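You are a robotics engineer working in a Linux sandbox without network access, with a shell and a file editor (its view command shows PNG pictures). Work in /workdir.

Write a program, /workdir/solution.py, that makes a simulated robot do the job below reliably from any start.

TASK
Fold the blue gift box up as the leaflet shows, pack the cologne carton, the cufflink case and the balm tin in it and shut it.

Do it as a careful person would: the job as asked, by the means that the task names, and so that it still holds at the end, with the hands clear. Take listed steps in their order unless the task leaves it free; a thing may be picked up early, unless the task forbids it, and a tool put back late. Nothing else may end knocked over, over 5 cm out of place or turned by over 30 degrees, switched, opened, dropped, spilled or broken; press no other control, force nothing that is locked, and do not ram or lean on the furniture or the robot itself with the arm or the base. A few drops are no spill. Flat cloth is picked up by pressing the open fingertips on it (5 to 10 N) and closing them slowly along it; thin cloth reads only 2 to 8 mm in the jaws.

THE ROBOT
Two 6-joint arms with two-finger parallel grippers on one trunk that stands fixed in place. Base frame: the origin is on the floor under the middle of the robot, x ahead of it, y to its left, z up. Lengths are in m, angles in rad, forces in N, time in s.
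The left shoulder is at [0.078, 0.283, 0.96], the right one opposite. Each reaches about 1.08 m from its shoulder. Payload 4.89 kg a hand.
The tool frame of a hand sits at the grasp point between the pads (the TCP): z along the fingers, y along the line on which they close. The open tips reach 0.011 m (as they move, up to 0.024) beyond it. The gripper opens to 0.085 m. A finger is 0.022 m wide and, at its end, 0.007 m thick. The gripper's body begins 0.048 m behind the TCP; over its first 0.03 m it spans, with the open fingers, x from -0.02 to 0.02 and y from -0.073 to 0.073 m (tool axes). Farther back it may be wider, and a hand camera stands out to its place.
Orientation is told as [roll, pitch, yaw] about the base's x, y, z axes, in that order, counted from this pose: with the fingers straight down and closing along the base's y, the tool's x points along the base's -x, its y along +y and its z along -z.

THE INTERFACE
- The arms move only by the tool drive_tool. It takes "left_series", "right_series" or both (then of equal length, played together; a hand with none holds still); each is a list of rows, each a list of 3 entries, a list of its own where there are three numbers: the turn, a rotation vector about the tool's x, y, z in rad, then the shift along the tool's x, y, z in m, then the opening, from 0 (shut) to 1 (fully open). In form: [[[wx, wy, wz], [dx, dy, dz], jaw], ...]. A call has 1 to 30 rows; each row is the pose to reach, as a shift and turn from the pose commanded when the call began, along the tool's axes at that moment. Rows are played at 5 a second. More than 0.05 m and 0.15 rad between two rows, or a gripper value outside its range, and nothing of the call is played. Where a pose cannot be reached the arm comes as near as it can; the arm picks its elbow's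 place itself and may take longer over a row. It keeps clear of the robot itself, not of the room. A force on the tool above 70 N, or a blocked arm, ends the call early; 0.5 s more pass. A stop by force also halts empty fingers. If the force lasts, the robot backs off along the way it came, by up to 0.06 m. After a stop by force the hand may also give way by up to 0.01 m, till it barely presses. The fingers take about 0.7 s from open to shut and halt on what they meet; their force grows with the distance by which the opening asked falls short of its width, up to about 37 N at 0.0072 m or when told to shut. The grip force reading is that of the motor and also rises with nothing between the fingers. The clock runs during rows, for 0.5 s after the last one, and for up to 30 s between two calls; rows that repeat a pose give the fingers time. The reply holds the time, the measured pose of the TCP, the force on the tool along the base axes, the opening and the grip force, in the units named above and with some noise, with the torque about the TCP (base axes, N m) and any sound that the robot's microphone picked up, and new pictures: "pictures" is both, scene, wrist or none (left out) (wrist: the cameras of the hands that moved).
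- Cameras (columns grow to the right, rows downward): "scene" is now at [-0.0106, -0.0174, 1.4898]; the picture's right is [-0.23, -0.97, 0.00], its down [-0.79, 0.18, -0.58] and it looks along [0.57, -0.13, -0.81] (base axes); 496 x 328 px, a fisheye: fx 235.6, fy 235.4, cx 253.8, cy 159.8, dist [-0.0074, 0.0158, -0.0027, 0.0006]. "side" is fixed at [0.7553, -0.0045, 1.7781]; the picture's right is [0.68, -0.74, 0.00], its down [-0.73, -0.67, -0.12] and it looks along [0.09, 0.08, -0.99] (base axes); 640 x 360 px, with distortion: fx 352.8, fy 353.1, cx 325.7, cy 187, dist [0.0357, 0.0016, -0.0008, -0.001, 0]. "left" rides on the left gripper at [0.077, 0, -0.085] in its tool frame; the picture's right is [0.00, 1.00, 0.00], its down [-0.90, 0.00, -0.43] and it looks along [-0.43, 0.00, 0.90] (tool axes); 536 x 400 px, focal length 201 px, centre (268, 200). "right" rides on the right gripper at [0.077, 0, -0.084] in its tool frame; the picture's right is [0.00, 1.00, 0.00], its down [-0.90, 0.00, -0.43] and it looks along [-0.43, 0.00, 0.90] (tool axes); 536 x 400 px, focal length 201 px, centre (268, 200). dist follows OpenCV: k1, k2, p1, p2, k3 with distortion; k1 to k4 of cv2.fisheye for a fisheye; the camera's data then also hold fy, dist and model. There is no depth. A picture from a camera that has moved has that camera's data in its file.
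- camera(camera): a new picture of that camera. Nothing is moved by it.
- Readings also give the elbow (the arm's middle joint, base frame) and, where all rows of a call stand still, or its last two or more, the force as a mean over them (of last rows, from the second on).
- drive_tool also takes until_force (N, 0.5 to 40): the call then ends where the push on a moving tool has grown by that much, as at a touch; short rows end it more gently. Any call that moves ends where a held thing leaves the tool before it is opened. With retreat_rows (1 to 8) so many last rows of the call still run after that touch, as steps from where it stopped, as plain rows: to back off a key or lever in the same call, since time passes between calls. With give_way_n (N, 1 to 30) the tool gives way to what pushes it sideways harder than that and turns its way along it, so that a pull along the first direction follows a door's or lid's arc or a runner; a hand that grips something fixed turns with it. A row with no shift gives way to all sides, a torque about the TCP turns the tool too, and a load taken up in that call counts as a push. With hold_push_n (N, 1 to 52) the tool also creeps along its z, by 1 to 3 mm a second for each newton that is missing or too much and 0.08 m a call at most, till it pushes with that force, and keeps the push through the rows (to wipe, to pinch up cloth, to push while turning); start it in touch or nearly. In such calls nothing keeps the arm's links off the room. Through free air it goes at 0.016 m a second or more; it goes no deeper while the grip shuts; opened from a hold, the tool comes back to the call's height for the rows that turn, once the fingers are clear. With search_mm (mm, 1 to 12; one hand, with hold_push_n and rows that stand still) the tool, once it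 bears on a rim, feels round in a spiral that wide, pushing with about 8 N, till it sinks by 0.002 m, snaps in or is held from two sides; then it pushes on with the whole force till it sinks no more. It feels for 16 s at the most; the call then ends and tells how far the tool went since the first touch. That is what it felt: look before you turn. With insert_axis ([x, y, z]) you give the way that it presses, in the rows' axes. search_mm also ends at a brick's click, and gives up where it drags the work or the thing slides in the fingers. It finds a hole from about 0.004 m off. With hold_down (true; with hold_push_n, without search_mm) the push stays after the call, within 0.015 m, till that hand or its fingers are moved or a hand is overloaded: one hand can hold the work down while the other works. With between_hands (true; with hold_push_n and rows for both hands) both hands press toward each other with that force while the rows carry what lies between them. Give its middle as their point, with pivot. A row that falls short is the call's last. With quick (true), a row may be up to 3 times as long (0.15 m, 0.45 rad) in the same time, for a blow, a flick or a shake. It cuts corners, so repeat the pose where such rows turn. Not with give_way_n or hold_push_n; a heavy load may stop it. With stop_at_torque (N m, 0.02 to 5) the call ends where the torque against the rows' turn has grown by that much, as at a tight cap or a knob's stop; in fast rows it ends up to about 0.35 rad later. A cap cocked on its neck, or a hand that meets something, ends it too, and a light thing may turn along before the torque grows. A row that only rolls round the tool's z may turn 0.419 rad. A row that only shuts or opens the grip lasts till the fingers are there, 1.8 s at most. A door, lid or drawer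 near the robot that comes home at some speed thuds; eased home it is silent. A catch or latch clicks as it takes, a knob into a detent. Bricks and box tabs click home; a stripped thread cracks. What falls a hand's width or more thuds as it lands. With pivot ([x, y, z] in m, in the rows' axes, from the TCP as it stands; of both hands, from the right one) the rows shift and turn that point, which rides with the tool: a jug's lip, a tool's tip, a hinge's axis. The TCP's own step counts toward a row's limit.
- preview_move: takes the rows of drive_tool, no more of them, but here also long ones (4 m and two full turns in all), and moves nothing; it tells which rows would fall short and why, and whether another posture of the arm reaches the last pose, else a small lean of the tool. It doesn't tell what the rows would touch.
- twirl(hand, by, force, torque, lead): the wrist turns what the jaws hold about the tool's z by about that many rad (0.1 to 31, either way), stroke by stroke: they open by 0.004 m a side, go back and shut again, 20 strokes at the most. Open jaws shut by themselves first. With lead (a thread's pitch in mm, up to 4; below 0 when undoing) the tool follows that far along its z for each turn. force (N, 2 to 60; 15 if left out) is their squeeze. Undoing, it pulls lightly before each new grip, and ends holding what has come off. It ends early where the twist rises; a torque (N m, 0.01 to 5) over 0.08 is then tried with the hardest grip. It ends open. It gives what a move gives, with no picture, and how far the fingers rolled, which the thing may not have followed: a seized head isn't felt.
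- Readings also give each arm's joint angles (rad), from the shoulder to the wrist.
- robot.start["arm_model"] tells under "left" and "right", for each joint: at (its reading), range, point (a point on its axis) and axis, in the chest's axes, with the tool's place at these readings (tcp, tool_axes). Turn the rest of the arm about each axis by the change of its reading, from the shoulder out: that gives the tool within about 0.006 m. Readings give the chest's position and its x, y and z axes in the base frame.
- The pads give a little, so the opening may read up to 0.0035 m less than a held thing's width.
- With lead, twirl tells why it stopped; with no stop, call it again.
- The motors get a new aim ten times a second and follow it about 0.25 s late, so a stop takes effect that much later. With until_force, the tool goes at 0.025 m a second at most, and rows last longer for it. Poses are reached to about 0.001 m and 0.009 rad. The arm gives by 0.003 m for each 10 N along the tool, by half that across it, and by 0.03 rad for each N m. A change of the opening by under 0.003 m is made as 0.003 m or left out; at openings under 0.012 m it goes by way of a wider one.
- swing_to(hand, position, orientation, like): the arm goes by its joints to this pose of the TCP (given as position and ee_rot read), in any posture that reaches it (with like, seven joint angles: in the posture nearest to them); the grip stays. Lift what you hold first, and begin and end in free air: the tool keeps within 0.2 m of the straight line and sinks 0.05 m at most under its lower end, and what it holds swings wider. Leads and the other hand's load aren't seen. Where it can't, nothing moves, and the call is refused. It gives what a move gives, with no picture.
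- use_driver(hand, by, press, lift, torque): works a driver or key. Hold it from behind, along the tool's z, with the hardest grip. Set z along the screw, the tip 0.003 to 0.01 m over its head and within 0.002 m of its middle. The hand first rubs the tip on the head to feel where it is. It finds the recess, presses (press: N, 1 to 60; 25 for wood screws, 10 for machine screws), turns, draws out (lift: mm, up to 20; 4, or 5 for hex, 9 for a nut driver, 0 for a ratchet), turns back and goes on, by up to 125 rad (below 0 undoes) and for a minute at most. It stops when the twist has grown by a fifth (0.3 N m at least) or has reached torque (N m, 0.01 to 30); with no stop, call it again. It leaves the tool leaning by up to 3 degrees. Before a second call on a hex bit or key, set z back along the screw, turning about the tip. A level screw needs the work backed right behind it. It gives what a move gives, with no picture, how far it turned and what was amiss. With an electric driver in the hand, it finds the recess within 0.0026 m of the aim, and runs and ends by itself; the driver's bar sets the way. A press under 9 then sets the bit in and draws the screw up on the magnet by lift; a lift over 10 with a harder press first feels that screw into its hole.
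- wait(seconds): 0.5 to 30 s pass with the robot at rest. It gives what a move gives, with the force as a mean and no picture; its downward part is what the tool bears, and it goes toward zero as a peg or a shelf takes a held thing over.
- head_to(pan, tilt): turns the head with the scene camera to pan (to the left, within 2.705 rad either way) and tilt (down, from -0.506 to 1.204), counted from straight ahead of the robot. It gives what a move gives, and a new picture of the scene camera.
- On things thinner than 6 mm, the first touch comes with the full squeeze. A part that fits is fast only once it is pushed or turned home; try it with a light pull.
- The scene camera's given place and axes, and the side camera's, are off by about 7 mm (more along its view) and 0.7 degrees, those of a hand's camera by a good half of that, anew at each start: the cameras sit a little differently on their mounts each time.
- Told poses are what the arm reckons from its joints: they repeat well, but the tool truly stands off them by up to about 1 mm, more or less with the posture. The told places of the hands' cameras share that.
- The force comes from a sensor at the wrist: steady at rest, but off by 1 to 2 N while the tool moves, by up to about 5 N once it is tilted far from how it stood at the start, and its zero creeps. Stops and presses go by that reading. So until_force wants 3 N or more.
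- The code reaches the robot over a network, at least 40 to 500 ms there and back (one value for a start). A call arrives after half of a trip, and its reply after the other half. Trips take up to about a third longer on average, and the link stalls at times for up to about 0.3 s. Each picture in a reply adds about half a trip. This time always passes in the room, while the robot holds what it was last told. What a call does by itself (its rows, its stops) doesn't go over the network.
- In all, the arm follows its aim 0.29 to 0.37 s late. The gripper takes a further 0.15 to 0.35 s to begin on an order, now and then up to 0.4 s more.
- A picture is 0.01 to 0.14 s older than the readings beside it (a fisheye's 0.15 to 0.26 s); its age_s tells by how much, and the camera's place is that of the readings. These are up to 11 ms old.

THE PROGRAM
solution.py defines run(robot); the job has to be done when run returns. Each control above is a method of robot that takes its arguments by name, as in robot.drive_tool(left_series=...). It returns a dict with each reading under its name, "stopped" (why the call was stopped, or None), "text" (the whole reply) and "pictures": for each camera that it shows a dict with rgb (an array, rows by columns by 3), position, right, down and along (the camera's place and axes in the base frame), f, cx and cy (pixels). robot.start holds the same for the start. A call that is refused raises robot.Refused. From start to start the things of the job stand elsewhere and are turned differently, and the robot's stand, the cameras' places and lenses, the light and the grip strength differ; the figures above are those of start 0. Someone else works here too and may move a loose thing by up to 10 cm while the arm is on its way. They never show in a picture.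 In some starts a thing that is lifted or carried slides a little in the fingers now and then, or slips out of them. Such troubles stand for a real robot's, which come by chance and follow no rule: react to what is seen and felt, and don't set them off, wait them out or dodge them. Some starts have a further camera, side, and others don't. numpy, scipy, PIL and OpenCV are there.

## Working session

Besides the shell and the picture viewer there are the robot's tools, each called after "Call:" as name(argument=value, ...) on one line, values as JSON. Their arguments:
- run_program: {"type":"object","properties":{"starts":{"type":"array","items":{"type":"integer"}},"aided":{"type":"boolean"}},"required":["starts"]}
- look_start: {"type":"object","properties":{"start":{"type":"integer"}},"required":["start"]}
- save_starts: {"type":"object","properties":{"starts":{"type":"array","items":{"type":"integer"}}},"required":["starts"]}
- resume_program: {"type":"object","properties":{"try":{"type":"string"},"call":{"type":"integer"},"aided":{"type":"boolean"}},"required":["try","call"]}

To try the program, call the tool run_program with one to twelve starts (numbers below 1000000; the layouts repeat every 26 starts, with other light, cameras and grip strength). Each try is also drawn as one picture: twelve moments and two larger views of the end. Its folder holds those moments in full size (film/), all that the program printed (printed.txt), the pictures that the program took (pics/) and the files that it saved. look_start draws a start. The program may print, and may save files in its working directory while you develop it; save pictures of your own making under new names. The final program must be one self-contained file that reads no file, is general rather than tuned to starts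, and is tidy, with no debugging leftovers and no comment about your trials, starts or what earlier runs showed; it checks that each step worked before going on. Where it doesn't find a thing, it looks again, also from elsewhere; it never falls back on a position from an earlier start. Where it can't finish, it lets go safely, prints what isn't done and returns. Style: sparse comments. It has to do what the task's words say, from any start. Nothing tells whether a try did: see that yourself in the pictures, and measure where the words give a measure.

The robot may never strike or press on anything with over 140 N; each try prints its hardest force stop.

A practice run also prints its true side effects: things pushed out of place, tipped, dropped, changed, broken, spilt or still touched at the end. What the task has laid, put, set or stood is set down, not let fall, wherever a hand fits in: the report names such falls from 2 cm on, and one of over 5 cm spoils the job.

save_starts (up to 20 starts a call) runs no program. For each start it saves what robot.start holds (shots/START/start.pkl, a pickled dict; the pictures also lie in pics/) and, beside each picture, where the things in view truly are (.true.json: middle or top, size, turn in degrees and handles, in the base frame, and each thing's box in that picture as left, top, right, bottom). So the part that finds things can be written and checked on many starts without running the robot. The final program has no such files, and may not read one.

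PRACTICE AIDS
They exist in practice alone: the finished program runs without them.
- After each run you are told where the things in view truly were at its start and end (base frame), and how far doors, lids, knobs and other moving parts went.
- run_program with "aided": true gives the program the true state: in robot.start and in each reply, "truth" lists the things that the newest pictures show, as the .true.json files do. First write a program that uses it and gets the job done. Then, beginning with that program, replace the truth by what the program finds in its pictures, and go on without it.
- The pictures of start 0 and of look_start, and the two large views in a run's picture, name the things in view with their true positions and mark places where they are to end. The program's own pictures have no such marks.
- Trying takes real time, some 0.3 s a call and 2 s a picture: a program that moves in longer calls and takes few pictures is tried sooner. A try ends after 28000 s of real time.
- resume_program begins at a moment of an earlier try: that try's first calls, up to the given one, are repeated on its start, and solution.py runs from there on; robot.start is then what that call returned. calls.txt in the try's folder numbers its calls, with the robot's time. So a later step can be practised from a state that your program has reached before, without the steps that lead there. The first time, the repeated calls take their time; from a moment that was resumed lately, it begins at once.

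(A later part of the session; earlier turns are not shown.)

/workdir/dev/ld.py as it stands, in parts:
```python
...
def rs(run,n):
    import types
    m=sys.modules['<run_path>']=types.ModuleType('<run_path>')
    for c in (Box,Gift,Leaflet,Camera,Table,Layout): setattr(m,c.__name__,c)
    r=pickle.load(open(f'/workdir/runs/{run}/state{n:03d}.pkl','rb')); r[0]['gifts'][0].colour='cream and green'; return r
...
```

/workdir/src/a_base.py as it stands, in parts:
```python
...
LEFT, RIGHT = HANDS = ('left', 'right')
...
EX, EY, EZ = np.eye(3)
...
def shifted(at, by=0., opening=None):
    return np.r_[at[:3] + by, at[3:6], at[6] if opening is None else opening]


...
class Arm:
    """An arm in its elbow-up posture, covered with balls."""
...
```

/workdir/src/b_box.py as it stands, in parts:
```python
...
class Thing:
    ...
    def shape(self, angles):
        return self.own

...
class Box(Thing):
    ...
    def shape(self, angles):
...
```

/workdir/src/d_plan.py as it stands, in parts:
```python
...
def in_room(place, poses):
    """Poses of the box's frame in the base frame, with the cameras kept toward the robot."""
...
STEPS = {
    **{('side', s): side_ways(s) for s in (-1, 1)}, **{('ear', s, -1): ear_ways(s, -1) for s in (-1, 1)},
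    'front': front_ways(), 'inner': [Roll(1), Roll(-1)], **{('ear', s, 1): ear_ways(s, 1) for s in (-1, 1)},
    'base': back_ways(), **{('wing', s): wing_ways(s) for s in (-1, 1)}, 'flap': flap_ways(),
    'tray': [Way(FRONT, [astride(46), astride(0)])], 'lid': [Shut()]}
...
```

Call:
run_program(starts=[0,22,7,12], aided=true)

```text
start 0: the program ran to its end; ended at 1332 s after 565 calls; force stops 0; side effects: none; picture: runs/054_start0/film.png
truly, at the start (base frame, m): blue gift box middle [0.809, 0.103, 0.741], turned -8.0 degrees; cologne carton middle [0.99, 0.021, 0.751], turned -3.0 degrees; blue gift box inside top [0.809, 0.105, 0.743], turned -8.0 degrees; cufflink case middle [0.535, -0.058, 0.751], turned -31.0 degrees; balm tin middle [1.02, 0.122, 0.75], turned 142.0 degrees; gift box leaflet middle [0.794, 0.528, 0.873], turned 8.0 degrees; blue gift box left lid wing middle [0.728, 0.295, 0.741], turned to 0.0 degrees (shut 90.0, open 0.0); blue gift box lid flap middle [0.844, 0.358, 0.741], turned to -0.0 degrees (shut 90.0, open 0.0); blue gift box lid middle [0.833, 0.278, 0.741], turned to -0.0 degrees (shut 90.0, open 0.0); blue gift box left back ear middle [0.705, 0.208, 0.741], turned to 0.0 degrees (shut 90.0, open 0.0); blue gift box back wall middle [0.822, 0.193, 0.741], turned to -0.0 degrees (shut 90.0, open 0.0); blue gift box right lid wing middle [0.939, 0.266, 0.741], turned to 0.0 degrees (shut 90.0, open 0.0); blue gift box left side middle [0.692, 0.119, 0.741], turned to -0.0 degrees (shut 90.0, open 0.0); blue gift box right back ear middle [0.938, 0.176, 0.741], turned to 0.0 degrees (shut 90.0, open 0.0); blue gift box left front ear middle [0.68, 0.03, 0.741], turned to -0.0 degrees (shut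 90.0, open 0.0); blue gift box inner wall middle [0.789, -0.046, 0.741], turned to -0.0 degrees (shut 90.0, open 0.0)
truly, at the end (base frame, m): blue gift box middle [0.697, 0.019, 0.741], turned -6.0 degrees; cologne carton middle [0.697, 0.022, 0.754], turned 84.0 degrees; blue gift box inside top [0.697, 0.02, 0.743], turned -6.0 degrees; cufflink case middle [0.746, 0.017, 0.754], turned -7.0 degrees; balm tin middle [0.649, 0.028, 0.753], turned 132.0 degrees; blue gift box wall top middle [0.69, -0.042, 0.795], turned to 87.6 degrees (shut 90.0, open 0.0); blue gift box right front ear middle [0.752, -0.049, 0.768], turned to 89.6 degrees (shut 90.0, open 0.0); blue gift box front wall middle [0.69, -0.045, 0.768], turned to 89.5 degrees (shut 90.0, open 0.0); blue gift box inner wall middle [0.691, -0.038, 0.769], turned to 91.6 degrees (shut 90.0, open 0.0); blue gift box lid flap middle [0.691, -0.034, 0.767], turned to 85.2 degrees (shut 90.0, open 0.0); blue gift box lid middle [0.698, 0.026, 0.792], turned to 94.6 degrees (shut 90.0, open 0.0); blue gift box back wall middle [0.705, 0.083, 0.768], turned to 87.9 degrees (shut 90.0, open 0.0); blue gift box right back ear middle [0.765, 0.072, 0.768], turned to 91.3 degrees (shut 90.0, open 0.0); blue gift box left front ear middle [0.629, -0.035, 0.767], turned to 89.6 degrees (shut 90.0, open 0.0); blue gift box right lid wing middle [0.782, 0.014, 0.773], turned to 96.4 degrees (shut 90.0, open 0.0); blue gift box right side middle [0.788, 0.009, 0.768], turned to 90.7 degrees (shut 90.0, open 0.0)
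truly, parts that move: blue gift box left lid wing turns from 90 (shut) to 0 (open) degrees: 0 at the start, 0 to 157.1 on the way, 94.1 at the end; blue gift box lid flap turns from 90 (shut) to 0 (open) degrees: -0 at the start, -0 to 109.5 on the way, 85.2 at the end; blue gift box lid turns from 90 (shut) to 0 (open) degrees: -0 at the start, -0 to 94.6 on the way, 94.6 at the end; blue gift box left back ear turns from 90 (shut) to 0 (open) degrees: 0 at the start, -40.6 to 163.5 on the way, 91.5 at the end; blue gift box back wall turns from 90 (shut) to 0 (open) degrees: -0 at the start, -0.8 to 90.6 on the way, 87.9 at the end; blue gift box right lid wing turns from 90 (shut) to 0 (open) degrees: 0 at the start, 0 to 160.8 on the way, 96.4 at the end; blue gift box left side turns from 90 (shut) to 0 (open) degrees: -0 at the start, -0 to 149.7 on the way, 91.3 at the end; blue gift box right back ear turns from 90 (shut) to 0 (open) degrees: 0 at the start, -48.9 to 161.5 on the way, 91.3 at the end

start 22: the program ran to its end; ended at 229 s after 89 calls; force stops 0; side effects: none; picture: runs/054_start22/film.png
truly, at the start (base frame, m): blue gift box middle [0.661, -0.351, 0.741], turned -26.0 degrees; cologne carton middle [0.718, -0.58, 0.751], turned -5.0 degrees; blue gift box inside top [0.662, -0.35, 0.743], turned -26.0 degrees; cufflink case middle [0.428, -0.293, 0.751], turned 171.0 degrees; balm tin middle [0.734, -0.739, 0.75], turned -144.0 degrees; blue gift box left lid wing middle [0.642, -0.144, 0.741], turned to 0.0 degrees (shut 90.0, open 0.0); blue gift box left front ear middle [0.516, -0.382, 0.741], turned to -0.0 degrees (shut 90.0, open 0.0); blue gift box left back ear middle [0.593, -0.219, 0.741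], turned to 0.0 degrees (shut 90.0, open 0.0); blue gift box inner wall middle [0.596, -0.487, 0.741], turned to -0.0 degrees (shut 90.0, open 0.0); blue gift box wall top middle [0.609, -0.46, 0.741], turned to -0.0 degrees (shut 90.0, open 0.0); blue gift box left side middle [0.554, -0.3, 0.741], turned to -0.0 degrees (shut 90.0, open 0.0); blue gift box front wall middle [0.622, -0.433, 0.741], turned to -0.0 degrees (shut 90.0, open 0.0); blue gift box lid flap middle [0.772, -0.119, 0.741], turned to -0.0 degrees (shut 90.0, open 0.0); blue gift box lid middle [0.737, -0.192, 0.741], turned to -0.0 degrees (shut 90.0, open 0.0); blue gift box back wall middle [0.7, -0.269, 0.741], turned to -0.0 degrees (shut 90.0, open 0.0); blue gift box right front ear middle [0.729, -0.483, 0.741], turned to -0.0 degrees (shut 90.0, open 0.0)
truly, at the end (base frame, m): blue gift box middle [0.62, -0.175, 0.742], turned -145.0 degrees; cologne carton middle [0.718, -0.58, 0.751], turned -5.0 degrees; blue gift box inside top [0.621, -0.176, 0.743], turned -145.0 degrees; cufflink case middle [0.351, -0.322, 0.751], turned 171.0 degrees; balm tin middle [0.734, -0.739, 0.75], turned -144.0 degrees; blue gift box left side middle [0.717, -0.107, 0.742], turned to 0.0 degrees (shut 90.0, open 0.0); blue gift box left back ear middle [0.769, -0.18, 0.742], turned to 0.1 degrees (shut 90.0, open 0.0); blue gift box left front ear middle [0.665, -0.033, 0.742], turned to 0.3 degrees (shut 90.0, open 0.0); blue gift box back wall middle [0.673, -0.249, 0.742], turned to -0.0 degrees (shut 90.0, open 0.0); blue gift box front wall middle [0.568, -0.1, 0.742], turned to 0.0 degrees (shut 90.0, open 0.0); blue gift box left lid wing middle [0.811, -0.26, 0.742], turned to 0.0 degrees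 (shut 90.0, open 0.0); blue gift box wall top middle [0.551, -0.076, 0.742], turned to 0.0 degrees (shut 90.0, open 0.0); blue gift box inner wall middle [0.534, -0.052, 0.742], turned to 0.0 degrees (shut 90.0, open 0.0); blue gift box lid middle [0.722, -0.319, 0.741], turned to -0.0 degrees (shut 90.0, open 0.0); gift box leaflet middle [0.943, -0.082, 0.873], turned -52.0 degrees; blue gift box right side middle [0.524, -0.243, 0.742], turned to 0.0 degrees (shut 90.0, open 0.0)
truly, parts that move: blue gift box left lid wing turns from 90 (shut) to 0 (open) degrees: 0 at the start, 0 to 0 on the way, 0 at the end; blue gift box left front ear turns from 90 (shut) to 0 (open) degrees: -0 at the start, -0 to 0.3 on the way, 0.3 at the end; blue gift box left back ear turns from 90 (shut) to 0 (open) degrees: 0 at the start, 0 to 0.1 on the way, 0.1 at the end; blue gift box inner wall turns from 90 (shut) to 0 (open) degrees: -0 at the start, -0 to -0 on the way, 0 at the end; blue gift box wall top turns from 90 (shut) to 0 (open) degrees: -0 at the start, -0 to -0 on the way, 0 at the end; blue gift box left side turns from 90 (shut) to 0 (open) degrees: -0 at the start, -0 to -0 on the way, 0 at the end; blue gift box front wall turns from 90 (shut) to 0 (open) degrees: -0 at the start, -0 to -0 on the way, 0 at the end; blue gift box lid flap turns from 90 (shut) to 0 (open) degrees: -0 at the start, -0 to -0 on the way, 0 at the end
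FAILED Trouble('the left hand was held up on its way')

start 7: the program ran to its end; ended at 841 s after 336 calls; force stops 0; side effects: none; picture: runs/054_start7/film.png
truly, at the start (base frame, m): blue gift box middle [0.59, 0.036, 0.741], turned -38.0 degrees; cologne carton middle [0.806, -0.108, 0.751], turned 142.0 degrees; blue gift box inside top [0.591, 0.037, 0.743], turned -38.0 degrees; cufflink case middle [0.373, 0.124, 0.751], turned 40.0 degrees; balm tin middle [0.669, -0.184, 0.75], turned 22.0 degrees; blue gift box left back ear middle [0.552, 0.18, 0.741], turned to 0.0 degrees (shut 90.0, open 0.0); blue gift box left side middle [0.497, 0.109, 0.741], turned to -0.0 degrees (shut 90.0, open 0.0); blue gift box left lid wing middle [0.617, 0.243, 0.741], turned to 0.0 degrees (shut 90.0, open 0.0); blue gift box back wall middle [0.646, 0.107, 0.741], turned to -0.0 degrees (shut 90.0, open 0.0); blue gift box right front ear middle [0.627, -0.108, 0.741], turned to -0.0 degrees (shut 90.0, open 0.0); blue gift box left front ear middle [0.441, 0.038, 0.741], turned to -0.0 degrees (shut 90.0, open 0.0); blue gift box lid middle [0.699, 0.175, 0.741], turned to -0.0 degrees (shut 90.0, open 0.0); blue gift box inner wall middle [0.497, -0.082, 0.741], turned to -0.0 degrees (shut 90.0, open 0.0); blue gift box wall top middle [0.515, -0.059, 0.741], turned to -0.0 degrees (shut 90.0, open 0.0); blue gift box front wall middle [0.534, -0.035, 0.741], turned to -0.0 degrees (shut 90.0, open 0.0); blue gift box lid flap middle [0.749, 0.238, 0.741], turned to -0.0 degrees (shut 90.0, open 0.0)
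truly, at the end (base frame, m): blue gift box middle [0.611, 0.052, 0.788], turned -39.0 degrees; cologne carton middle [0.806, -0.108, 0.751], turned 142.0 degrees; blue gift box inside top [0.613, 0.054, 0.787], turned -39.0 degrees; cufflink case middle [0.373, 0.124, 0.751], turned 40.0 degrees; balm tin middle [0.718, -0.191, 0.75], turned 22.0 degrees; blue gift box right lid wing middle [0.794, 0.111, 0.742], turned to 0.1 degrees (shut 90.0, open 0.0); blue gift box wall top middle [0.609, 0.049, 0.868], turned to 90.8 degrees (shut 90.0, open 0.0); blue gift box left back ear middle [0.6, 0.137, 0.764], turned to 95.7 degrees (shut 90.0, open 0.0); blue gift box left side middle [0.552, 0.124, 0.806], turned to 90.2 degrees (shut 90.0, open 0.0); blue gift box left lid wing middle [0.644, 0.23, 0.761], turned to 95.1 degrees (shut 90.0, open 0.0); blue gift box back wall middle [0.656, 0.108, 0.741], turned to 46.0 degrees (shut 90.0, open 0.0); blue gift box lid middle [0.709, 0.175, 0.742], turned to 0.0 degrees (shut 90.0, open 0.0); blue gift box inner wall middle [0.599, 0.036, 0.847], turned to 88.4 degrees (shut 90.0, open 0.0); blue gift box front wall middle [0.595, 0.032, 0.852], turned to 89.5 degrees (shut 90.0, open 0.0); blue gift box left front ear middle [0.548, 0.073, 0.85], turned to 89.6 degrees (shut 90.0, open 0.0); blue gift box right back ear middle [0.696, 0.06, 0.764], turned to 95.5 degrees (shut 90.0, open 0.0)
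truly, parts that move: blue gift box left back ear turns from 90 (shut) to 0 (open) degrees: 0 at the start, -40.7 to 162.1 on the way, 95.7 at the end; blue gift box left side turns from 90 (shut) to 0 (open) degrees: -0 at the start, -0 to 149.8 on the way, 90.2 at the end; blue gift box left lid wing turns from 90 (shut) to 0 (open) degrees: 0 at the start, 0 to 158.6 on the way, 95.1 at the end; blue gift box back wall turns from 90 (shut) to 0 (open) degrees: -0 at the start, -0.1 to 90.6 on the way, 46 at the end; blue gift box right front ear turns from 90 (shut) to 0 (open) degrees: -0 at the start, -51.1 to 158.1 on the way, 89.6 at the end; blue gift box left front ear turns from 90 (shut) to 0 (open) degrees: -0 at the start, -40.8 to 160.4 on the way, 89.6 at the end; blue gift box lid turns from 90 (shut) to 0 (open) degrees: -0 at the start, -0 to 2.6 on the way, 0 at the end; blue gift box inner wall turns from 90 (shut) to 0 (open) degrees: -0 at the start, -0.2 to 108.7 on the way, 88.4 at the end
FAILED Trouble('the right hand was held up on its way')

start 12: the program ran to its end; ended at 1468 s after 521 calls; force stops 0; side effects: none; picture: runs/054_start12/film.png
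truly, at the start (base frame, m): blue gift box middle [0.681, 0.02, 0.741], turned -14.0 degrees; cologne carton middle [0.962, 0.041, 0.751], turned 48.0 degrees; blue gift box inside top [0.681, 0.021, 0.743], turned -14.0 degrees; cufflink case middle [0.48, -0.092, 0.751], turned -100.0 degrees; balm tin middle [0.924, -0.073, 0.75], turned 72.0 degrees; blue gift box left back ear middle [0.587, 0.135, 0.741], turned to 0.0 degrees (shut 90.0, open 0.0); blue gift box left lid wing middle [0.62, 0.219, 0.741], turned to 0.0 degrees (shut 90.0, open 0.0); blue gift box left side middle [0.566, 0.048, 0.741], turned to -0.0 degrees (shut 90.0, open 0.0); blue gift box inner wall middle [0.645, -0.126, 0.741], turned to -0.0 degrees (shut 90.0, open 0.0); blue gift box back wall middle [0.702, 0.108, 0.741], turned to -0.0 degrees (shut 90.0, open 0.0); blue gift box left front ear middle [0.545, -0.04, 0.741], turned to -0.0 degrees (shut 90.0, open 0.0); blue gift box wall top middle [0.652, -0.098, 0.741], turned to -0.0 degrees (shut 90.0, open 0.0); blue gift box lid middle [0.722, 0.191, 0.741], turned to -0.0 degrees (shut 90.0, open 0.0); blue gift box front wall middle [0.659, -0.069, 0.741], turned to -0.0 degrees (shut 90.0, open 0.0); blue gift box lid flap middle [0.741, 0.27, 0.741], turned to -0.0 degrees (shut 90.0, open 0.0); blue gift box right front ear middle [0.774, -0.096, 0.741], turned to -0.0 degrees (shut 90.0, open 0.0)
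truly, at the end (base frame, m): blue gift box middle [0.692, 0.019, 0.741], turned -14.0 degrees; cologne carton middle [0.694, 0.022, 0.754], turned 76.0 degrees; blue gift box inside top [0.693, 0.021, 0.743], turned -14.0 degrees; cufflink case middle [0.741, 0.012, 0.754], turned -104.0 degrees; balm tin middle [0.645, 0.035, 0.753], turned 59.0 degrees; blue gift box wall top middle [0.677, -0.04, 0.795], turned to 87.7 degrees (shut 90.0, open 0.0); blue gift box right front ear middle [0.737, -0.055, 0.767], turned to 89.6 degrees (shut 90.0, open 0.0); blue gift box front wall middle [0.677, -0.043, 0.768], turned to 89.5 degrees (shut 90.0, open 0.0); blue gift box inner wall middle [0.678, -0.036, 0.769], turned to 91.5 degrees (shut 90.0, open 0.0); blue gift box lid flap middle [0.679, -0.032, 0.768], turned to 85.3 degrees (shut 90.0, open 0.0); blue gift box lid middle [0.694, 0.026, 0.792], turned to 94.5 degrees (shut 90.0, open 0.0); blue gift box back wall middle [0.708, 0.083, 0.768], turned to 87.8 degrees (shut 90.0, open 0.0); blue gift box right back ear middle [0.766, 0.063, 0.767], turned to 90.3 degrees (shut 90.0, open 0.0); blue gift box left front ear middle [0.618, -0.025, 0.767], turned to 89.6 degrees (shut 90.0, open 0.0); blue gift box right lid wing middle [0.776, 0.004, 0.773], turned to 95.9 degrees (shut 90.0, open 0.0); blue gift box right side middle [0.78, -0.002, 0.768], turned to 91.3 degrees (shut 90.0, open 0.0)
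truly, parts that move: blue gift box left back ear turns from 90 (shut) to 0 (open) degrees: 0 at the start, -45.7 to 162.2 on the way, 90.4 at the end; blue gift box left lid wing turns from 90 (shut) to 0 (open) degrees: 0 at the start, 0 to 158.6 on the way, 95 at the end; blue gift box left side turns from 90 (shut) to 0 (open) degrees: -0 at the start, -0 to 151 on the way, 91.1 at the end; blue gift box inner wall turns from 90 (shut) to 0 (open) degrees: -0 at the start, -0 to 108.6 on the way, 91.5 at the end; blue gift box back wall turns from 90 (shut) to 0 (open) degrees: -0 at the start, -0.2 to 90.6 on the way, 87.8 at the end; blue gift box left front ear turns from 90 (shut) to 0 (open) degrees: -0 at the start, -45.7 to 159.7 on the way, 89.6 at the end; blue gift box wall top turns from 90 (shut) to 0 (open) degrees: -0 at the start, -0.2 to 98.1 on the way, 87.7 at the end; blue gift box lid turns from 90 (shut) to 0 (open) degrees: -0 at the start, -0 to 94.5 on the way, 94.5 at the end
```

```bash
cd /workdir; dev/lg 54_start22 210; dev/lg 54_start7 170 | tail -42
```

```text
== /workdir/runs/054_start22
  35 look_at_box 0.661 -0.351 335 err(-0.0 0.2 -0.7) q1.00
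  35 survey z0.7396 0.661 -0.351 335 err(-0.0 0.2 -0.7) | leaflet [ 86.6 -13.8   0.  308. ] | col [ 720 -581  740  175] err(-2.1 0.8 0 t0) bal [ 736 -741  740    9] err(-2.2 1.7 0 t0) cuf [ 426 -294  740  -13] 
35 95s prepare 
  37 look_at cuf [ 427 -292  740  172] err(1.0 -0.6 -1 t0)
37 103s park cufflink case
37 103s carry cufflink case left -8>-8
  53 carry None
  55 look_at cuf [ 351 -321  740  171] err(0.1 -0.6 -0 t0)
55 140s slide_box [ 620.9 -171.2    0.   210.8]
   !! 64 ['stopped in row 5 (left hand): the held thing left the tool; the commanded pose is now the measured one']
   !! 68 ['stopped in row 3 (left hand): the held thing left the tool; the commanded pose is now the measured one']
  73 look_at_box 0.606 -0.191 235 err(-0.5 0.2 -0.3) q0.95
73 191s slide_box [ 620.9 -171.2    0.   210.8]
   !! 82 ['stopped in row 16 (right hand): the held thing left the tool; the commanded pose is now the measured one']
   !! 84 ['stopped in row 3 (right hand): the held thing left the tool; the commanded pose is now the measured one']
  TROUBLE 86 ('the left hand was held up on its way',) [('prepare', 1811), ('make_room', 1568), ('advance', 1551), ('slide_box', 1540), ('look_at_box', 1296), ('both_to', 1116), ('travel', 1107), ('must', 245)]
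  TROUBLE 89 ('the left hand was held up on its way',) [('look_at_box', 1296), ('both_to', 1116), ('travel', 1107), ('must', 245)]
FAILED at 89 Trouble('the left hand was held up on its way') [('persist', 1171), ('look_at_box', 1296), ('both_to', 1116), ('travel', 1107), ('must', 245)]
end 89 229s real 291 cpu 19
== /workdir/runs/054_start7
  29 look_at_box 0.590 0.037 322 err(0.7 -1.0 0.2) q0.97
  29 survey z0.7394 0.590 0.037 322 err(0.7 -1.0 0.2) | leaflet [ 95.5  25.8   0.  319.1] | col [ 805 -107  739  142] err(0.9 -0.7 0 t0) bal [ 669 -185  739   14] err(0.2
29 76s prepare 
29 76s fold (('side', -1), 157, 'right')
  60 look_at_box 0.592 0.037 322 err(0.4 -1.8 0.2) s-=89 e--=-21/-21 e-+=-21/-21 q0.93
60 150s fold (('side', 1), 157, 'right')
  91 look_at_box 0.592 0.037 322 err(0.6 -0.9 0.2) s-=89 e--=-21/-21 e-+=-21/-21 s+=91/91 e+-=-29/-27 e++=-28/-27 q0.92
91 226s sweep (('ear', -1, -1), 160)
  108 look_at_box 0.594 0.037 322 err(0.2 -1.2 0.1) s-=90 e--=96/96 e-+=-21/-21 s+=91/91 e+-=-29/-27 e++=-28/-27 q0.93
108 280s sweep (('ear', 1, -1), 160)
  125 look_at_box 0.595 0.037 322 err(0.3 -1.3 0.2) s-=90 e--=96/96 e-+=-21/-20 s+=92/91 e+-=95/94 e++=-28/-27 q0.92
125 332s fold ('front', 90, 'right')
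  155 look_at_box 0.597 0.039 322 err(-0.0 -1.1 0.1) fr=45/41 to=0/8 s-=90 e--=95/96 e-+=-21/-20 s+=92/91 e+-=93/94 e++=-28/-27 q0.91
155 395s lock_front 
   !! 172 ['heard: click, click']
  180 look_at_box 0.599 0.039 322 err(0.1 -1.2 0.3) fr=90/90 to=86/92 in=90/87 s-=91 e--=90/90 e-+=-21/-20 s+=92/91 e+-=90/90 e++=-28/-27 q0.91
180 458s sweep (('ear', -1, 1), 160)
  196 look_at_box 0.597 0.037 322 err(0.5 -1.2 0.2) fr=90/90 to=86/92 in=90/87 s-=91 e--=90/90 e-+=96/97 s+=92/91 e+-=90/90 e++=-28/-27 q0.96
196 504s sweep (('ear', 1, 1), 160)
  212 look_at_box 0.596 0.036 322 err(0.9 -1.6 0.3) fr=89/90 to=84/92 in=90/87 s-=91 e--=90/90 e-+=96/97 s+=92/91 e+-=90/90 e++=96/97 q0.96
212 550s fold ('base', 92, 'right')
  234 look_at_box 0.597 0.036 322 err(-0.1 -1.7 0.3) fr=89/90 to=84/92 in=90/87 s-=91 e--=90/90 e-+=96/97 s+=91/91 e+-=90/90 e++=96/97 q0.96
234 592s fold ('base', 92, 'right')
  256 look_at_box 0.598 0.037 322 err(0.7 -1.7 0.3) fr=88/90 to=82/91 in=90/88 s-=91 e--=90/90 e-+=96/97 s+=91/91 e+-=90/90 e++=96/97 q0.96
256 637s fold ('base', 92, 'right')
  285 look_at_box 0.599 0.038 321 err(0.9 -1.5 0.6) ba=46/46 fr=89/90 to=98/91 in=90/88 s-=91/90 e--=90/90 e-+=96 s+=92/91 e+-=90/90 e++=96/96 q0.97
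285 714s fold (('wing', -1), 160, 'left')
  315 look_at_box 0.600 0.039 321 err(0.4 -2.1 -0.3) ba=46/46 fr=89/90 to=99/91 in=89/88 s-=90/90 w-=96 e--=88/90 e-+=95 s+=92/91 e+-=90/90 e++=95/96 q0.98
315 790s fold (('wing', 1), 160, 'left')
  TROUBLE 318 ('the right hand was held up on its way',) [('persist', 1165), ('fold_step', 1803), ('crease', 1686), ('fold', 1648), ('take_stand', 1597), ('both_to', 1116
  324 look_at_box 0.600 0.038 321 err(0.3 -1.9 -0.3) ba=46/46 fr=89/90 to=100/91 in=88/88 s-=90/90 w-=96 e--=87/90 e-+=95 s+=92/91 e+-=90/90 e++=95/96 q0.98
324 810s fold (('wing', 1), 160, 'left')
  TROUBLE 327 ('the right hand was held up on its way',) [('persist', 1165), ('fold_step', 1803), ('crease', 1686), ('fold', 1648), ('take_stand', 1597), ('both_to', 1116
  333 look_at_box 0.600 0.039 321 err(0.4 -2.1 -0.3) ba=46/46 fr=89/90 to=101/91 in=87/88 s-=90/90 w-=96 e--=86/90 e-+=95 s+=92/91 e+-=90/90 e++=95/96 q0.98
333 830s fold (('wing', 1), 160, 'left')
  TROUBLE 336 ('the right hand was held up on its way',) [('persist', 1165), ('fold_step', 1803), ('crease', 1686), ('fold', 1648), ('take_stand', 1597), ('both_to', 1116
FAILED at 336 Trouble('the right hand was held up on its way') [('fold_up', 1808), ('persist', 1165), ('fold_step', 1803), ('crease', 1686), ('fold', 1648), ('take_stand'
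end 336 841s real 1116 cpu 33
```

```bash
cd /workdir; dev/raw 54_start7 316 319; dev/raw 54_start7 325 328; echo; dev/raw 54_start22 55 89; grep -n "^ *\(318\|317\|86\|88\|89\)\b" runs/054_start7/calls.txt runs/054_start22/calls.txt | cut -c1-300
```

```text
316 d l [151.2 191.7 60.] [-0.8 0.1 0.1] w0.0/26 [39.2 -120. 210.8] [1.1 -0.9 -0.4] w0.0/27
317 d l [151.2 191.9 4.7] [-0.6 0.4 0.6] w0.0/26 [39.2 -120. 210.8] [1.2 -1. -0.6] w0.0/26
318 d r [151.1 192.3 3.9] [-0.6 -0. 0.3] w0.0/27 [-20.9 134.5 105.6] [-0.2 -1.3 0.] w0.0/26
319 d l [151.7 192.4 190.7] [-0.6 0.1 -0.1] w0.0/27 [-20.9 134.4 105.5] [-0.2 -1.8 -0.2] w0.0/27
325 d l [152.1 191.8 59.6] [-0.7 1. 0.6] w0.0/27 [38.9 -120.2 209.9] [0.8 -1.4 -0.8] w0.0/27
326 d l [152.2 191.9 4.2] [-0.6 0.3 0.8] w0.0/27 [38.9 -120.2 209.8] [0.6 -1.4 -0.8] w0.0/26
327 d r [152.1 192. 4.4] [-0.7 0.3 1.1] w0.0/27 [-23.2 139. 102.1] [0. -1.8 -0.1] w0.0/27
328 d l [152. 192.8 190.2] [-0. 0.5 0.2] w0.0/26 [-22.9 139. 102.3] [0.2 -1.8 -0.2] w0.0/26

56 d l [-118.3 -0.6 59.6] [-0.6 0.1 0.2] w70.3/0 [-156.6 -326.8 360.] [-0.3 0.5 0.7] w0.0/16
57 d l [-118.4 -0.7 6.9] [-0.1 -0.3 0.6] w70.3/0 [-156.7 -326.8 360.] [0.1 0.8 0.5] w0.0/17
58 d l [-118.4 -0.7 7.1] [-0.2 0.2 0.3] w70.3/0 [-156.6 -326.8 360.] [-0. 0.8 0.7] w0.0/17
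59 d l [-118.4 -0.7 3.7] [-0. 0.1 2.5] w70.3/1 [-156.7 -326.8 360.] [-0.3 0.8 0.4] w0.0/17
60 d l [-118.2 -0.8 3.4] [-2.5 0.7 9.2] w71.6/3 [-156.8 -326.8 360.1] [-0.4 0.3 0.3] w0.0/16
61 d l [-118.3 -0.9 3.4] [-3.1 0.7 11.3] w72.5/4 [-156.9 -326.8 360.2] [-0.1 0.5 0.5] w0.0/17
62 d l [-118.3 -0.8 3.4] [-3.2 1.2 11.9] w72.9/5 [-157. -326.7 360.2] [-0.2 0.4 0.3] w0.0/17
63 d l [-165.2 82.4 3.1] [-4.9 0.7 12.3] w73.3/4 [-157.1 -326.9 360.2] [-0.1 0.9 0.8] w0.0/17
64 d l [-172.5 110.7 3.5] [-0.3 0.6 3.5] w70.8/1 [-156.7 -326.8 360.] [0.3 0.7 0.5] w0.0/17
65 d l [-133.9 182.5 3.1] [-4.4 -4.3 14.] w73.9/7 [-157. -327. 360.2] [-0.3 1.3 0.2] w0.0/16
66 d l [-69. 232.1 3.1] [-4.5 4.8 14.] w73.9/6 [-157.1 -326.8 360.3] [0.2 0.7 0.2] w0.0/17
67 d l [-47. 243.8 3.] [-2.9 1.3 13.2] w73.9/5 [-157. -326.9 360.2] [0.3 0.5 0.3] w0.0/17
68 d l [-47.2 243.8 30.8] [-0.3 0.2 0.2] w70.3/0 [-156.7 -326.8 360.] [0.1 0.8 0.3] w0.0/16
69 d l [-47.1 243.7 31.7] [-0.5 -0.4 0.3] w70.3/0 [-156.7 -326.8 360.] [0.4 0.6 0.3] w0.0/17
70 d l [40. -120.2 210.1] [0.1 0.1 -0.2] w0.0/18 [416.2 228. 360.] [-0.5 -0.3 0.1] w0.0/16
71 d r [40. -120.2 210.1] [0.2 -0.1 0.] w0.0/17 [39.7 150.3 209.6] [0.2 -0.8 -0.2] w0.0/17
74 d l [-505.7 -625. 360.2] [0.2 -0.2 0.3] w0.0/17 [73.2 121.2 209.7] [-0.7 -0.7 0.7] w0.0/17
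75 d r [-505.9 -625.3 360.2] [-0.4 0.2 0.4] w0.0/17 [-118.1 -0.2 59.9] [-1.2 0.1 0.1] w70.3/0
76 d r [-505.7 -625. 360.2] [-0.3 -0.1 0.4] w0.0/17 [-118.4 -0.2 7.5] [-0.5 0.2 0.3] w70.3/0
77 d r [-505.7 -625. 360.2] [-0.1 -0.3 0.4] w0.0/17 [-118.4 -0.2 7.7] [-0.4 0.2 0.6] w70.3/0
78 d r [-505.7 -625. 360.2] [-0.4 -0. 0.4] w0.0/17 [-118.5 -0.4 3.9] [-0.9 -0.8 2.9] w70.8/0
79 d r [-505.6 -625.2 360.3] [-0.5 0.2 0.5] w0.0/17 [-118.3 0.2 3.5] [1.1 -0.6 8.3] w72.0/2
80 d r [-505.6 -625.2 360.3] [-0.3 -0.1 0.4] w0.0/17 [-118.4 0.4 3.4] [1.9 -1. 10.7] w72.5/4
81 d r [-505.5 -625.3 360.3] [-0.1 0. 0.4] w0.0/17 [-118.5 0.9 3.4] [2.5 -1.4 12.9] w73.3/4
82 d r [-505.8 -625.2 360.2] [-0.2 -0.2 0.2] w0.0/17 [-132.6 39. 3.9] [-0.9 -1.3 3.5] w70.8/0
83 d r [-505.6 -625.4 360.3] [0. 0.1 0.] w0.0/17 [-133.1 51. 3.1] [0.6 -0.5 13.7] w73.5/6
84 d r [-505.7 -625. 360.2] [-0. 0.2 0.3] w0.0/17 [-132.3 51. 30.2] [-0.4 -0.4 0.2] w69.9/0
85 d r [-505.7 -625. 360.2] [0.3 -0.1 -0.1] w0.0/17 [-133.4 50.5 32.2] [-0.4 -0.1 0.2] w69.9/0
86 d l [34. -135.7 213.2] [-0.4 -0.6 0.] w0.0/18 [-118.8 0.3 32.2] [-0.4 -0.7 -0.3] w69.9/0
87 d r [34.3 -135.4 213.] [-0.1 -0.3 0.1] w0.0/16 [-118.7 0.1 33.2] [-0.6 -0.7 0.3] w69.9/0
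88 d r [34.3 -135.4 213.] [-0.3 -0.4 0.4] w0.0/17 [-118.8 0.3 33.2] [-0.1 -0.6 0.4] w69.9/0
89 d l [34.3 -135.4 213.] [-0.3 -0.5 0.4] w0.0/17 [-118.8 0.2 33.2] [-0.4 -0.7 0.4] w69.9/0
runs/054_start7/calls.txt:86:86 217.8 s drive_tool
runs/054_start7/calls.txt:88:88 222.9 s drive_tool
runs/054_start7/calls.txt:89:89 226.2 s drive_tool
runs/054_start7/calls.txt:317:317 797.0 s drive_tool
runs/054_start7/calls.txt:318:318 800.1 s drive_tool
runs/054_start22/calls.txt:86:86 226.1 s drive_tool
runs/054_start22/calls.txt:88:88 227.9 s drive_tool
runs/054_start22/calls.txt:89:89 229.3 s drive_tool
```

```bash
cd /workdir; dev/lg 54_start0 130 | grep -v "look_at_box" | head -70; dev/lg 54_start12 130 | grep -v "look_at_box" | head -60
```

```text
== /workdir/runs/054_start0
  29 survey z0.7397 0.809 0.103 352 err(0.1 0.3 -0.4) | leaflet [80.4 43.5  0.   8.1] | col [990  21 740  -4] err(-0.4 0.2 1 t0) b
29 77s prepare 
  31 look_at col [990  21 740  -3] err(0.4 -0.4 -0 t0)
31 83s park cologne carton
31 83s carry cologne carton right -3>-3
  45 carry None
  47 look_at col [975 -68 740  -3] err(0.0 -0.7 -0 t0)
  49 look_at cuf [533 -57 740 149] err(1.6 -1.0 -0 t0)
49 119s park cufflink case
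49 119s carry cufflink case left -31>-31
  64 carry None
  66 look_at cuf [516 168 740 150] err(1.5 0.5 0 t0)
66 154s slide_box [678.9  12.7   0.  352.5]
   !! 74 ['stopped in row 3 (left hand): the held thing left the tool; the commanded pose is now the measured one']
79 183s slide_box [678.9  12.7   0.  352.5]
   !! 86 ['stopped in row 11 (left hand): the held thing left the tool; the commanded pose is now the measured one']
   !! 88 ['stopped in row 3 (left hand): the held thing left the tool; the commanded pose is now the measured one']
  95 look_at col [975 -68 740  -3] err(0.3 -0.8 -0 t0)
95 218s park cologne carton
95 218s carry cologne carton right -3>-3
  107 carry None
  109 look_at col [977 -68 740  -2] err(-0.0 -0.4 -1 t0)
  111 look_at col [977 -67 740  -2] err(0.2 -0.6 -1 t0)
111 251s park cologne carton
111 251s carry cologne carton right -2>-2
  126 carry None
  128 look_at col [886 -68 740  -2] err(-0.1 -0.4 0 t0)
  130 look_at bal [1019  122  740    9] err(0.5 0.5 0 t0)
130 284s park balm tin
130 284s carry balm tin left -21>-21
  145 carry None
  147 look_at bal [913 136 740  11] err(0.6 1.1 0 t0)
147 313s fold (('side', -1), 157, 'right')
179 387s fold (('side', 1), 157, 'right')
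208 458s sweep (('ear', -1, -1), 160)
  TROUBLE 212 ('something lies under the right hand',) [('persist', 1165), ('fold_step', 1803), ('crease', 1684), ('sweep', 1667),
218 478s sweep (('ear', -1, -1), 160)
235 529s sweep (('ear', 1, -1), 160)
252 580s fold ('front', 90, 'right')
285 644s lock_front 
   !! 303 ['heard: click, click']
312 709s sweep (('ear', -1, 1), 160)
327 752s sweep (('ear', 1, 1), 160)
342 796s fold ('base', 92, 'right')
372 873s fold (('wing', -1), 160, 'left')
403 948s fold (('wing', 1), 160, 'left')
433 1022s fold ('flap', 100, 'left')
463 1097s lower_tray 
473 1123s pack cologne carton
  475 look_at col [886 -68 740  -2] err(-0.1 -0.4 0 t0)
475 1127s carry cologne carton right -2>84
  489 carry None
  494 look_at col [697  24 743  84] err(0.2 -1.1 0 t0)
494 1163s pack balm tin
  496 look_at bal [913 136 740   3] err(0.9 0.9 0 t0)
496 1166s carry balm tin left 3>-6
  513 carry None
  519 look_at bal [647  30 743   1] err(1.5 -1.3 0 t0)
519 1214s pack cufflink case
  521 look_at cuf [517 169 740 150] err(1.4 -1.0 0 t0)
521 1217s carry cufflink case left -30>-6
  537 carry None
  543 look_at cuf [746  18 743  -6] err(-0.7 -0.1 0 t0)
543 1265s pack cologne carton
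  545 look_at col [697  24 743  84] err(0.2 -1.1 0 t0)
545 1268s pack balm tin
  547 look_at bal [647  31 743   1] err(1.0 -1.7 0 t0)
547 1270s shut 
end 565 1332s real 1762 cpu 54
== /workdir/runs/054_start12
  30 survey z0.7398 0.682 0.021 346 err(-0.6 -1.1 -0.2) | leaflet [77.9 41.8  0.   2.4] | col [966  42 740  47] err(-4.4 -1.3 1 t0
30 88s prepare 
  32 look_at bal [925 -72 740  -7] err(-1.0 -0.9 0 t0)
32 94s park balm tin
32 94s carry balm tin right -7>-7
  40 carry None
  44 look_at bal [970 -38 740 -25] err(-1.5 -1.0 0 t0)
  46 look_at bal [969 -38 740   9] err(-1.2 -1.0 0 t0)
46 120s park balm tin
46 120s carry balm tin left -21>-21
  63 carry None
  65 look_at bal [893 -81 740   6] err(-1.7 -0.7 0 t0)
  67 look_at col [963  43 740  48] err(-1.1 -1.6 0 t0)
67 170s park cologne carton
67 170s carry cologne carton right 48>48
  83 carry None
  85 look_at col [918  88 740  47] err(-1.8 -1.0 1 t0)
  87 look_at col [918  88 740  47] err(-1.8 -1.0 1 t0)
87 222s park cologne carton
87 222s carry cologne carton left 47>47
  104 carry None
  106 look_at col [933 253 740  47] err(-0.7 -0.8 0 t0)
106 274s fold (('side', -1), 157, 'right')
137 361s fold (('side', 1), 157, 'right')
166 443s sweep (('ear', -1, -1), 160)
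183 504s sweep (('ear', 1, -1), 160)
200 562s fold ('front', 90, 'right')
233 641s lock_front 
   !! 251 ['heard: click, click']
260 717s sweep (('ear', -1, 1), 160)
276 770s sweep (('ear', 1, 1), 160)
292 822s fold ('base', 92, 'right')
321 910s fold (('wing', -1), 160, 'left')
352 998s fold (('wing', 1), 160, 'left')
383 1086s fold ('flap', 100, 'left')
413 1175s lower_tray 
423 1204s pack cologne carton
  425 look_at col [933 253 740  47] err(-0.7 -0.9 0 t0)
425 1211s carry cologne carton left 47>76
  442 carry None
  448 look_at col [695  24 743  76] err(-1.8 -0.5 1 t0)
448 1272s pack balm tin
  450 look_at bal [892 -81 740  -1] err(-1.3 -0.7 0 t0)
450 1276s carry balm tin right -1>-14
   !! 456 ['stopped in row 4 (right hand): the held thing left the tool; the commanded pose is now the measured one']
   !! 457 ['stopped in row 4 (right hand): the held thing left the tool; the commanded pose is now the measured one']
   !! 458 ['stopped in row 4 (right hand): the held thing left the tool; the commanded pose is now the measured one']
   !! 459 ['stopped in row 4 (right hand): the held thing left the tool; the commanded pose is now the measured one']
   !! 460 ['stopped in row 4 (right hand): the held thing left the tool; the commanded pose is now the measured one']
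   !! 461 ['stopped in row 4 (right hand): the held thing left the tool; the commanded pose is now the measured one']
  470 carry None
  475 look_at bal [644  37 743   2] err(-0.4 -2.1 0 t0)
475 1329s pack cufflink case
  477 look_at cuf [482 -91 740  81] err(-1.8 -1.2 -1 t0)
477 1333s carry cufflink case left -9>-14
  493 carry None
  499 look_at cuf [742  13 743  76] err(-1.0 0.0 0 t0)
499 1391s pack cologne carton
  501 look_at col [695  23 743  76] err(-1.9 -0.4 1 t0)
```

```bash
cd /workdir; dev/raw 54_start12 452 470 | cut -d' ' -f1-3,12-; echo; dev/lg 54_start0 150 | sed -n '/ 208 look/,/218 478s/p'; dev/raw 54_start0 209 213; dev/raw 54_start0 219 224; echo; dev/raw 54_start0 96 107 | cut -d' ' -f1-3,11-; grep -n "fell\|short\|as was asked" runs/054_start7/printed.txt runs/054_start7/log.txt | head
```

```text
453 d r -52.6 31.6] [0.5 0.1 0.] w69.5/0
454 d r -52.5 5.7] [0.4 0.3 0.] w69.5/0
455 d r -52.6 5.3] [0.4 -0.4 -0.2] w55.5/0
456 d r -52.5 5.8] [0.3 -0.2 -0.1] w48.8/4
457 d r -53.5 5.9] [0.3 -0.4 0.2] w48.8/14
458 d r -53.4 6.3] [0.2 0. 0.] w49.3/4
459 d r -52.6 5.1] [0.3 0.2 0.3] w48.8/4
460 d r -52.6 6.3] [0.4 0.2 -0.1] w54.0/2
461 d r -52.4 5.7] [0.4 0.1 -0.6] w48.8/2
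462 d r -52.4 5.6] [0.2 -0.1 0.] w48.8/3
463 d r 2.3 75.9] [0.7 -0.2 -0.5] w48.8/3
464 d r 2.4 9.9] [0.1 0. -0.4] w48.8/4
465 w [39.6 9.8] [0.2 -0.1 -0.3] w48.8/3
466 d r 2.6 8.9] [0.3 -0.2 -0.3] w48.8/4
467 d r 2.6 8.7] [0.5 0. 1.9] w48.8/4
468 d r 2.6 8.7] [0.3 -0.4 2.8] w48.8/4
469 d r 2.7 8.3] [0.2 0.3 2.8] w56.5/1
470 d r 2.4 69.1] [0.8 0.4 -0.2] w56.0/0

  208 look_at_box 0.683 0.018 354 err(0.7 0.6 -0.1) s-=89 e--=12/-21 e-+=-20/-21 s+=91/90 e+-=-27/-26 e++=-26/-25 q0.92
208 458s sweep (('ear', -1, -1), 160)
  TROUBLE 212 ('something lies under the right hand',) [('persist', 1165), ('fold_step', 1803), ('crease', 1684), ('sweep', 1667), ('take_stand', 1597
  218 look_at_box 0.688 0.019 354 err(0.7 -0.1 0.1) s-=81 e--=-17/-17 e-+=-20/-21 s+=91/90 e+-=-27/-26 e++=-26/-25 q0.94
218 478s sweep (('ear', -1, -1), 160)
209 d l [-0. 50.1 60.4] [1.8 1.2 0.2] w0.0/29 [40.8 -120.4 210.2] [-0.2 0.6 0.] w0.0/28
210 d l [-0.3 50.1 15.6] [1.6 1.3 0.3] w0.0/29 [40.9 -120.4 210.2] [-0.4 0.7 0.1] w0.0/28
211 d r [-0.4 49.9 15.6] [1.5 1.4 0.3] w0.0/29 [-114.2 -96.7 60.] [-0.3 0.5 0.4] w0.0/28
212 d r [-0.4 50. 15.6] [1.4 1.4 0.3] w0.0/28 [-114.5 -96.8 49.2] [-1.3 0.5 2.4] w0.0/28
213 d l [-0.9 50.1 190.3] [1.7 1. -0.2] w0.0/28 [-114.4 -96.8 49.6] [-0.8 1. 1.7] w0.0/27
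219 d l [0.2 50.1 60.6] [1.8 1.3 0.2] w0.0/28 [35.1 -121.5 210.4] [-0.4 0.4 -0.1] w0.0/27
220 d l [0.4 49.8 14.7] [2.2 1.3 0.3] w0.0/28 [35.1 -121.5 210.3] [-0.3 0.3 -0.1] w0.0/28
221 d r [0.4 49.8 14.8] [2.1 1.2 0.2] w0.0/28 [-135.1 -83.5 59.6] [0.2 0.2 0.5] w0.0/27
222 d r [0.5 49.9 14.9] [2. 1.2 0.3] w0.0/29 [-134.6 -83.3 20.] [-0.5 0.5 0.3] w0.0/27
223 d l [0.9 50.1 5.] [-0.2 1. 5.3] w0.0/28 [-134.8 -83.3 20.1] [-0.6 0.4 0.1] w0.0/27
224 d l [0.8 49.9 4.6] [0.9 1.7 9.4] w0.0/28 [-134.8 -83.3 20.1] [-0.3 0.4 0.4] w0.0/27

96 d r [298.8 -58.4 65.] [0.4 2.5 0.2] w52.4/0
98 d r [299.1 -58.3 38.9] [0.7 3. 0.4] w52.4/0
99 d r [298.8 -58.2 9.9] [0.3 2.6 0.8] w52.4/0
100 d r [299.2 -58.6 10.4] [0.5 2.7 0.4] w38.3/0
101 d r [299.4 -58.7 10.2] [0.3 2.5 0.2] w31.6/8
102 d r [209.5 -66.4 29.] [0.5 2.7 -0.5] w31.6/7
103 d r [209.3 -66.5 26.] [0.5 2.6 -0.1] w31.6/8
104 d r [298.4 -58.2 26.8] [0. 2.9 -0.4] w31.6/7
105 d r [298.6 -58.1 24.6] [0.4 2.5 -0.1] w31.6/7
106 d r [297.8 -58.1 24.7] [0.5 2.6 0.4] w39.2/0
107 d r [298.2 -58. 70.2] [0.4 2.5 -0.3] w39.2/0
```

```bash
cd /workdir; dev/raw 54_start7 213 232; cat > /tmp/d4.py <<'EOF'
exec(open('/workdir/dev/ld.py').read())
np.set_printoptions(precision=3,suppress=True,linewidth=200)
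def near(pl,pr):
    a=Arm(LEFT,pl); b=Arm(RIGHT,pr); D=np.linalg.norm(a.balls[0][:,None]-b.balls[0],axis=2)-Arm.RADII[:,None]-Arm.RADII
    o=np.argsort(D.ravel())[:3]; return [(int(k//D.shape[1])-26,int(k%D.shape[1])-26,round(D.ravel()[k]*1e3)) for k in o]
d,poses,_=rs('054_start7',315); P=d['box'].place; print(P)
w=STEPS['wing',1][0]
pl=in_room(P,shifted(w.start,EZ*.004)); 
for z in ([-.021,.1345,.1056],[-.03,.17,.1],[-.03,.17,.014]):
    pr=in_room(P,np.r_[z,w.holder[3:]]); print(near(pl,pr),Arm(RIGHT,pr).slack)
EOF
python3 /tmp/d4.py
```

```text
213 d l [-0.4 101. 60.4] [-2.4 -0.1 1.6] w0.0/26 [40.1 -118.2 210.3] [0.3 -1.5 -0.6] w0.0/26
214 d l [-0.7 101.1 15.7] [-2.7 0.5 1.4] w0.0/26 [40.1 -118.2 210.2] [0.1 -1.3 -0.6] w0.0/27
215 d r [-0.7 101.1 15.6] [-2.8 0.2 1.5] w0.0/26 [0.4 -85.1 61.5] [0.4 -1. -0.4] w0.0/27
216 d r [-0.7 101.1 15.7] [-2.7 0.5 1.2] w0.0/26 [0.6 -84.8 4.4] [0.4 -1.3 -0.2] w0.0/26
217 d r [-0.7 101.1 15.7] [-2.8 0.1 1.3] w0.0/26 [0.6 -84.8 4.8] [1. -1.3 -0.4] w15.9/0
218 d r [-0.7 101.1 15.7] [-3. 0.2 1.4] w0.0/26 [0.3 -84.8 1.] [0.7 -1.1 0.8] w15.9/0
219 d r [-0.8 101.1 15.7] [-2.7 0.3 1.2] w0.0/26 [0.4 -84.7 1.] [0.2 -2.2 4.9] w15.9/0
220 d r [-0.7 101.1 15.7] [-2.8 0.2 1.] w0.0/26 [0.3 -84.8 1.] [0.5 -0.9 0.2] w15.9/0
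221 d l [-0.6 101. 5.] [-5.9 -1.9 18.4] w0.0/26 [0.4 -85.2 1.6] [0.4 -1.2 -0.1] w15.9/0
222 d l [-0.6 101.1 5.] [-8.5 -3.8 28.7] w0.0/26 [0.3 -85.3 1.7] [0.4 -1.2 -0.1] w15.9/0
223 d r [-0.4 101.3 4.9] [-7.9 -3.1 28.3] w0.0/26 [0.3 -82.4 3.] [1. -9.3 2.5] w15.9/0
224 d r [-0.4 101.8 4.8] [-7.4 -2. 27.9] w0.0/26 [-1. -81. 4.8] [-2. -7.5 1.7] w15.9/0
225 d r [-0.4 101.8 4.8] [-7.4 -2.1 28.] w0.0/26 [-0.2 -77. 31.1] [0. -1.8 -1.1] w15.9/0
226 d r [-0.3 101.9 4.8] [-8.9 -0.5 28.3] w0.0/26 [0.4 -85.3 31.6] [0.2 -0.9 -0.6] w0.0/27
227 d l [-0.3 101.8 4.9] [-5.9 1.2 15.6] w0.0/26 [0.1 -85.3 31.1] [0.1 -0.7 -0.4] w0.0/27
228 d r [-0.3 101.8 4.8] [-5.8 1.3 15.6] w0.0/26 [0.3 -84.6 2.2] [0.1 -1.2 -0.3] w0.0/27
229 d r [-0.3 101.8 4.8] [-5.6 1.7 15.4] w0.0/26 [-0.3 -85.2 100.5] [0.6 -1.1 -0.7] w0.0/27
230 d l [-0.3 101. 27.2] [-2.5 -0.1 1.6] w0.0/26 [-0.1 -84.9 100.3] [0.4 -1.3 -0.8] w0.0/26
231 d r [-0.2 100.8 27.5] [-2.4 -0.1 1.3] w0.0/26 [40.5 -119.9 210.5] [0.1 -0.8 -1.] w0.0/26
232 d l [40.1 151.3 210.1] [-0.5 0.5 0.1] w0.0/26 [40.6 -120. 210.4] [0.3 -1. -0.8] w0.0/27
[0.6   0.039 0.739 5.607]
[(-5, 6, 15), (-5, 1, 19), (-5, 2, 20)] [0.128]
[(-5, 6, -1), (-6, 6, 7), (-5, 2, 8)] [0.129]
[(-5, -1, 24), (-5, -3, 26), (-5, -2, 31)] [0.129]
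```

```bash
cd /workdir; r() { dev/raw $1 $2 $3 | grep " d r " | sed 's/^\([0-9]*\) d r .*w[0-9.]*\/[0-9]* \(\[.*\)$/\1 \2/' | tr '\n' ';'; echo; echo; }; r 54_start7 243 250; r 54_start7 265 276;  r 54_start0 351 362; r 54_start12 301 312; dev/lg 54_start0 150 | grep " 179 look"; dev/rs 54_start0 29 'pass' ; grep -n "" runs/054_start0/calls.txt | sed -n 101,104p
```

```text
245 [0.1 -82.3 2.5] [0.9 -10.5 3.] w15.9/0;246 [-1.5 -81.5 4.7] [-2.1 -6.6 1.3] w16.5/1;247 [-0.3 -76.9 30.7] [0.5 -1.8 -1.2] w15.9/1;248 [0.5 -84.9 30.5] [0.1 -0.8 -0.2] w0.0/26;250 [0.6 -84.5 2.6] [0.3 -0.8 0.1] w0.0/26;

267 [0. -82.6 3.2] [0.6 -8.5 2.4] w15.9/0;268 [0.5 -81.4 3.1] [1.1 -13.4 4.3] w15.9/0;269 [-1.7 -80.1 5.2] [-1.5 -6.4 1.5] w15.9/1;270 [-0.4 -75.2 30.7] [0.3 -3.6 -1.3] w15.9/0;271 [-0.4 -66.2 56.5] [1. -11.2 1.8] w15.7/0;272 [-0.3 -52. 80.7] [0.1 -11.5 4.7] w15.9/0;273 [0.1 -85.6 79.1] [1. -0.5 -0.8] w0.0/27;275 [-0.2 -85.2 2.5] [0.8 -0.9 -0.3] w0.0/27;276 [-0.1 38.1 113.1] [1. -2.7 -1.2] w0.0/23;

353 [-0.4 -81.2 1.9] [0.4 -3.2 0.8] w15.9/0;354 [-0.2 -80.7 2.2] [-1. -8. 3.1] w15.7/0;355 [0.1 -80. 2.7] [-0.8 -9.7 4.] w15.7/0;356 [-1.7 -79.2 3.9] [-3. -5.4 2.5] w15.9/0;357 [-1.1 -74.3 29.8] [-0.7 -1.6 -1.] w15.9/0;358 [-0.7 -65.6 55.9] [-2. -7. 1.7] w15.9/0;359 [-0.7 -51.6 79.8] [-1.3 -8.8 4.9] w15.9/0;360 [-0.2 -85.9 77.3] [-0.7 0. 0.5] w0.0/30;362 [0.4 -85.5 0.9] [-0.6 -0.4 0.5] w0.0/30;

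303 [-0.3 -82.6 2.7] [-0.8 -7.7 3.4] w15.5/0;304 [-0.3 -82. 3.6] [-0.5 -8.6 3.6] w15.5/0;305 [-2. -80.7 4.8] [-2.7 -7.4 2.8] w16.0/0;306 [-0.8 -76.1 30.4] [-0.2 -2.2 0.] w16.0/0;307 [-0.8 -67.6 55.6] [-0.9 -8.7 2.3] w16.0/0;308 [-0.6 -53.4 80.1] [-2. -8.4 3.8] w16.0/0;309 [-0.3 -85. 78.8] [0.1 0.1 0.2] w0.0/31;311 [-0. -85. 1.4] [0.4 -0.1 0.2] w0.0/31;312 [0.1 38.2 112.1] [0.1 -1.6 -0.2] w0.0/29;

  179 look_at_box 0.684 0.018 354 err(1.1 0.7 -0.4) s-=89 e--=12/-21 e-+=-20/-21 q0.95
101:101 227.5 s drive_tool
102:102 233.8 s drive_tool
103:103 235.1 s drive_tool
104:104 241.4 s drive_tool
```

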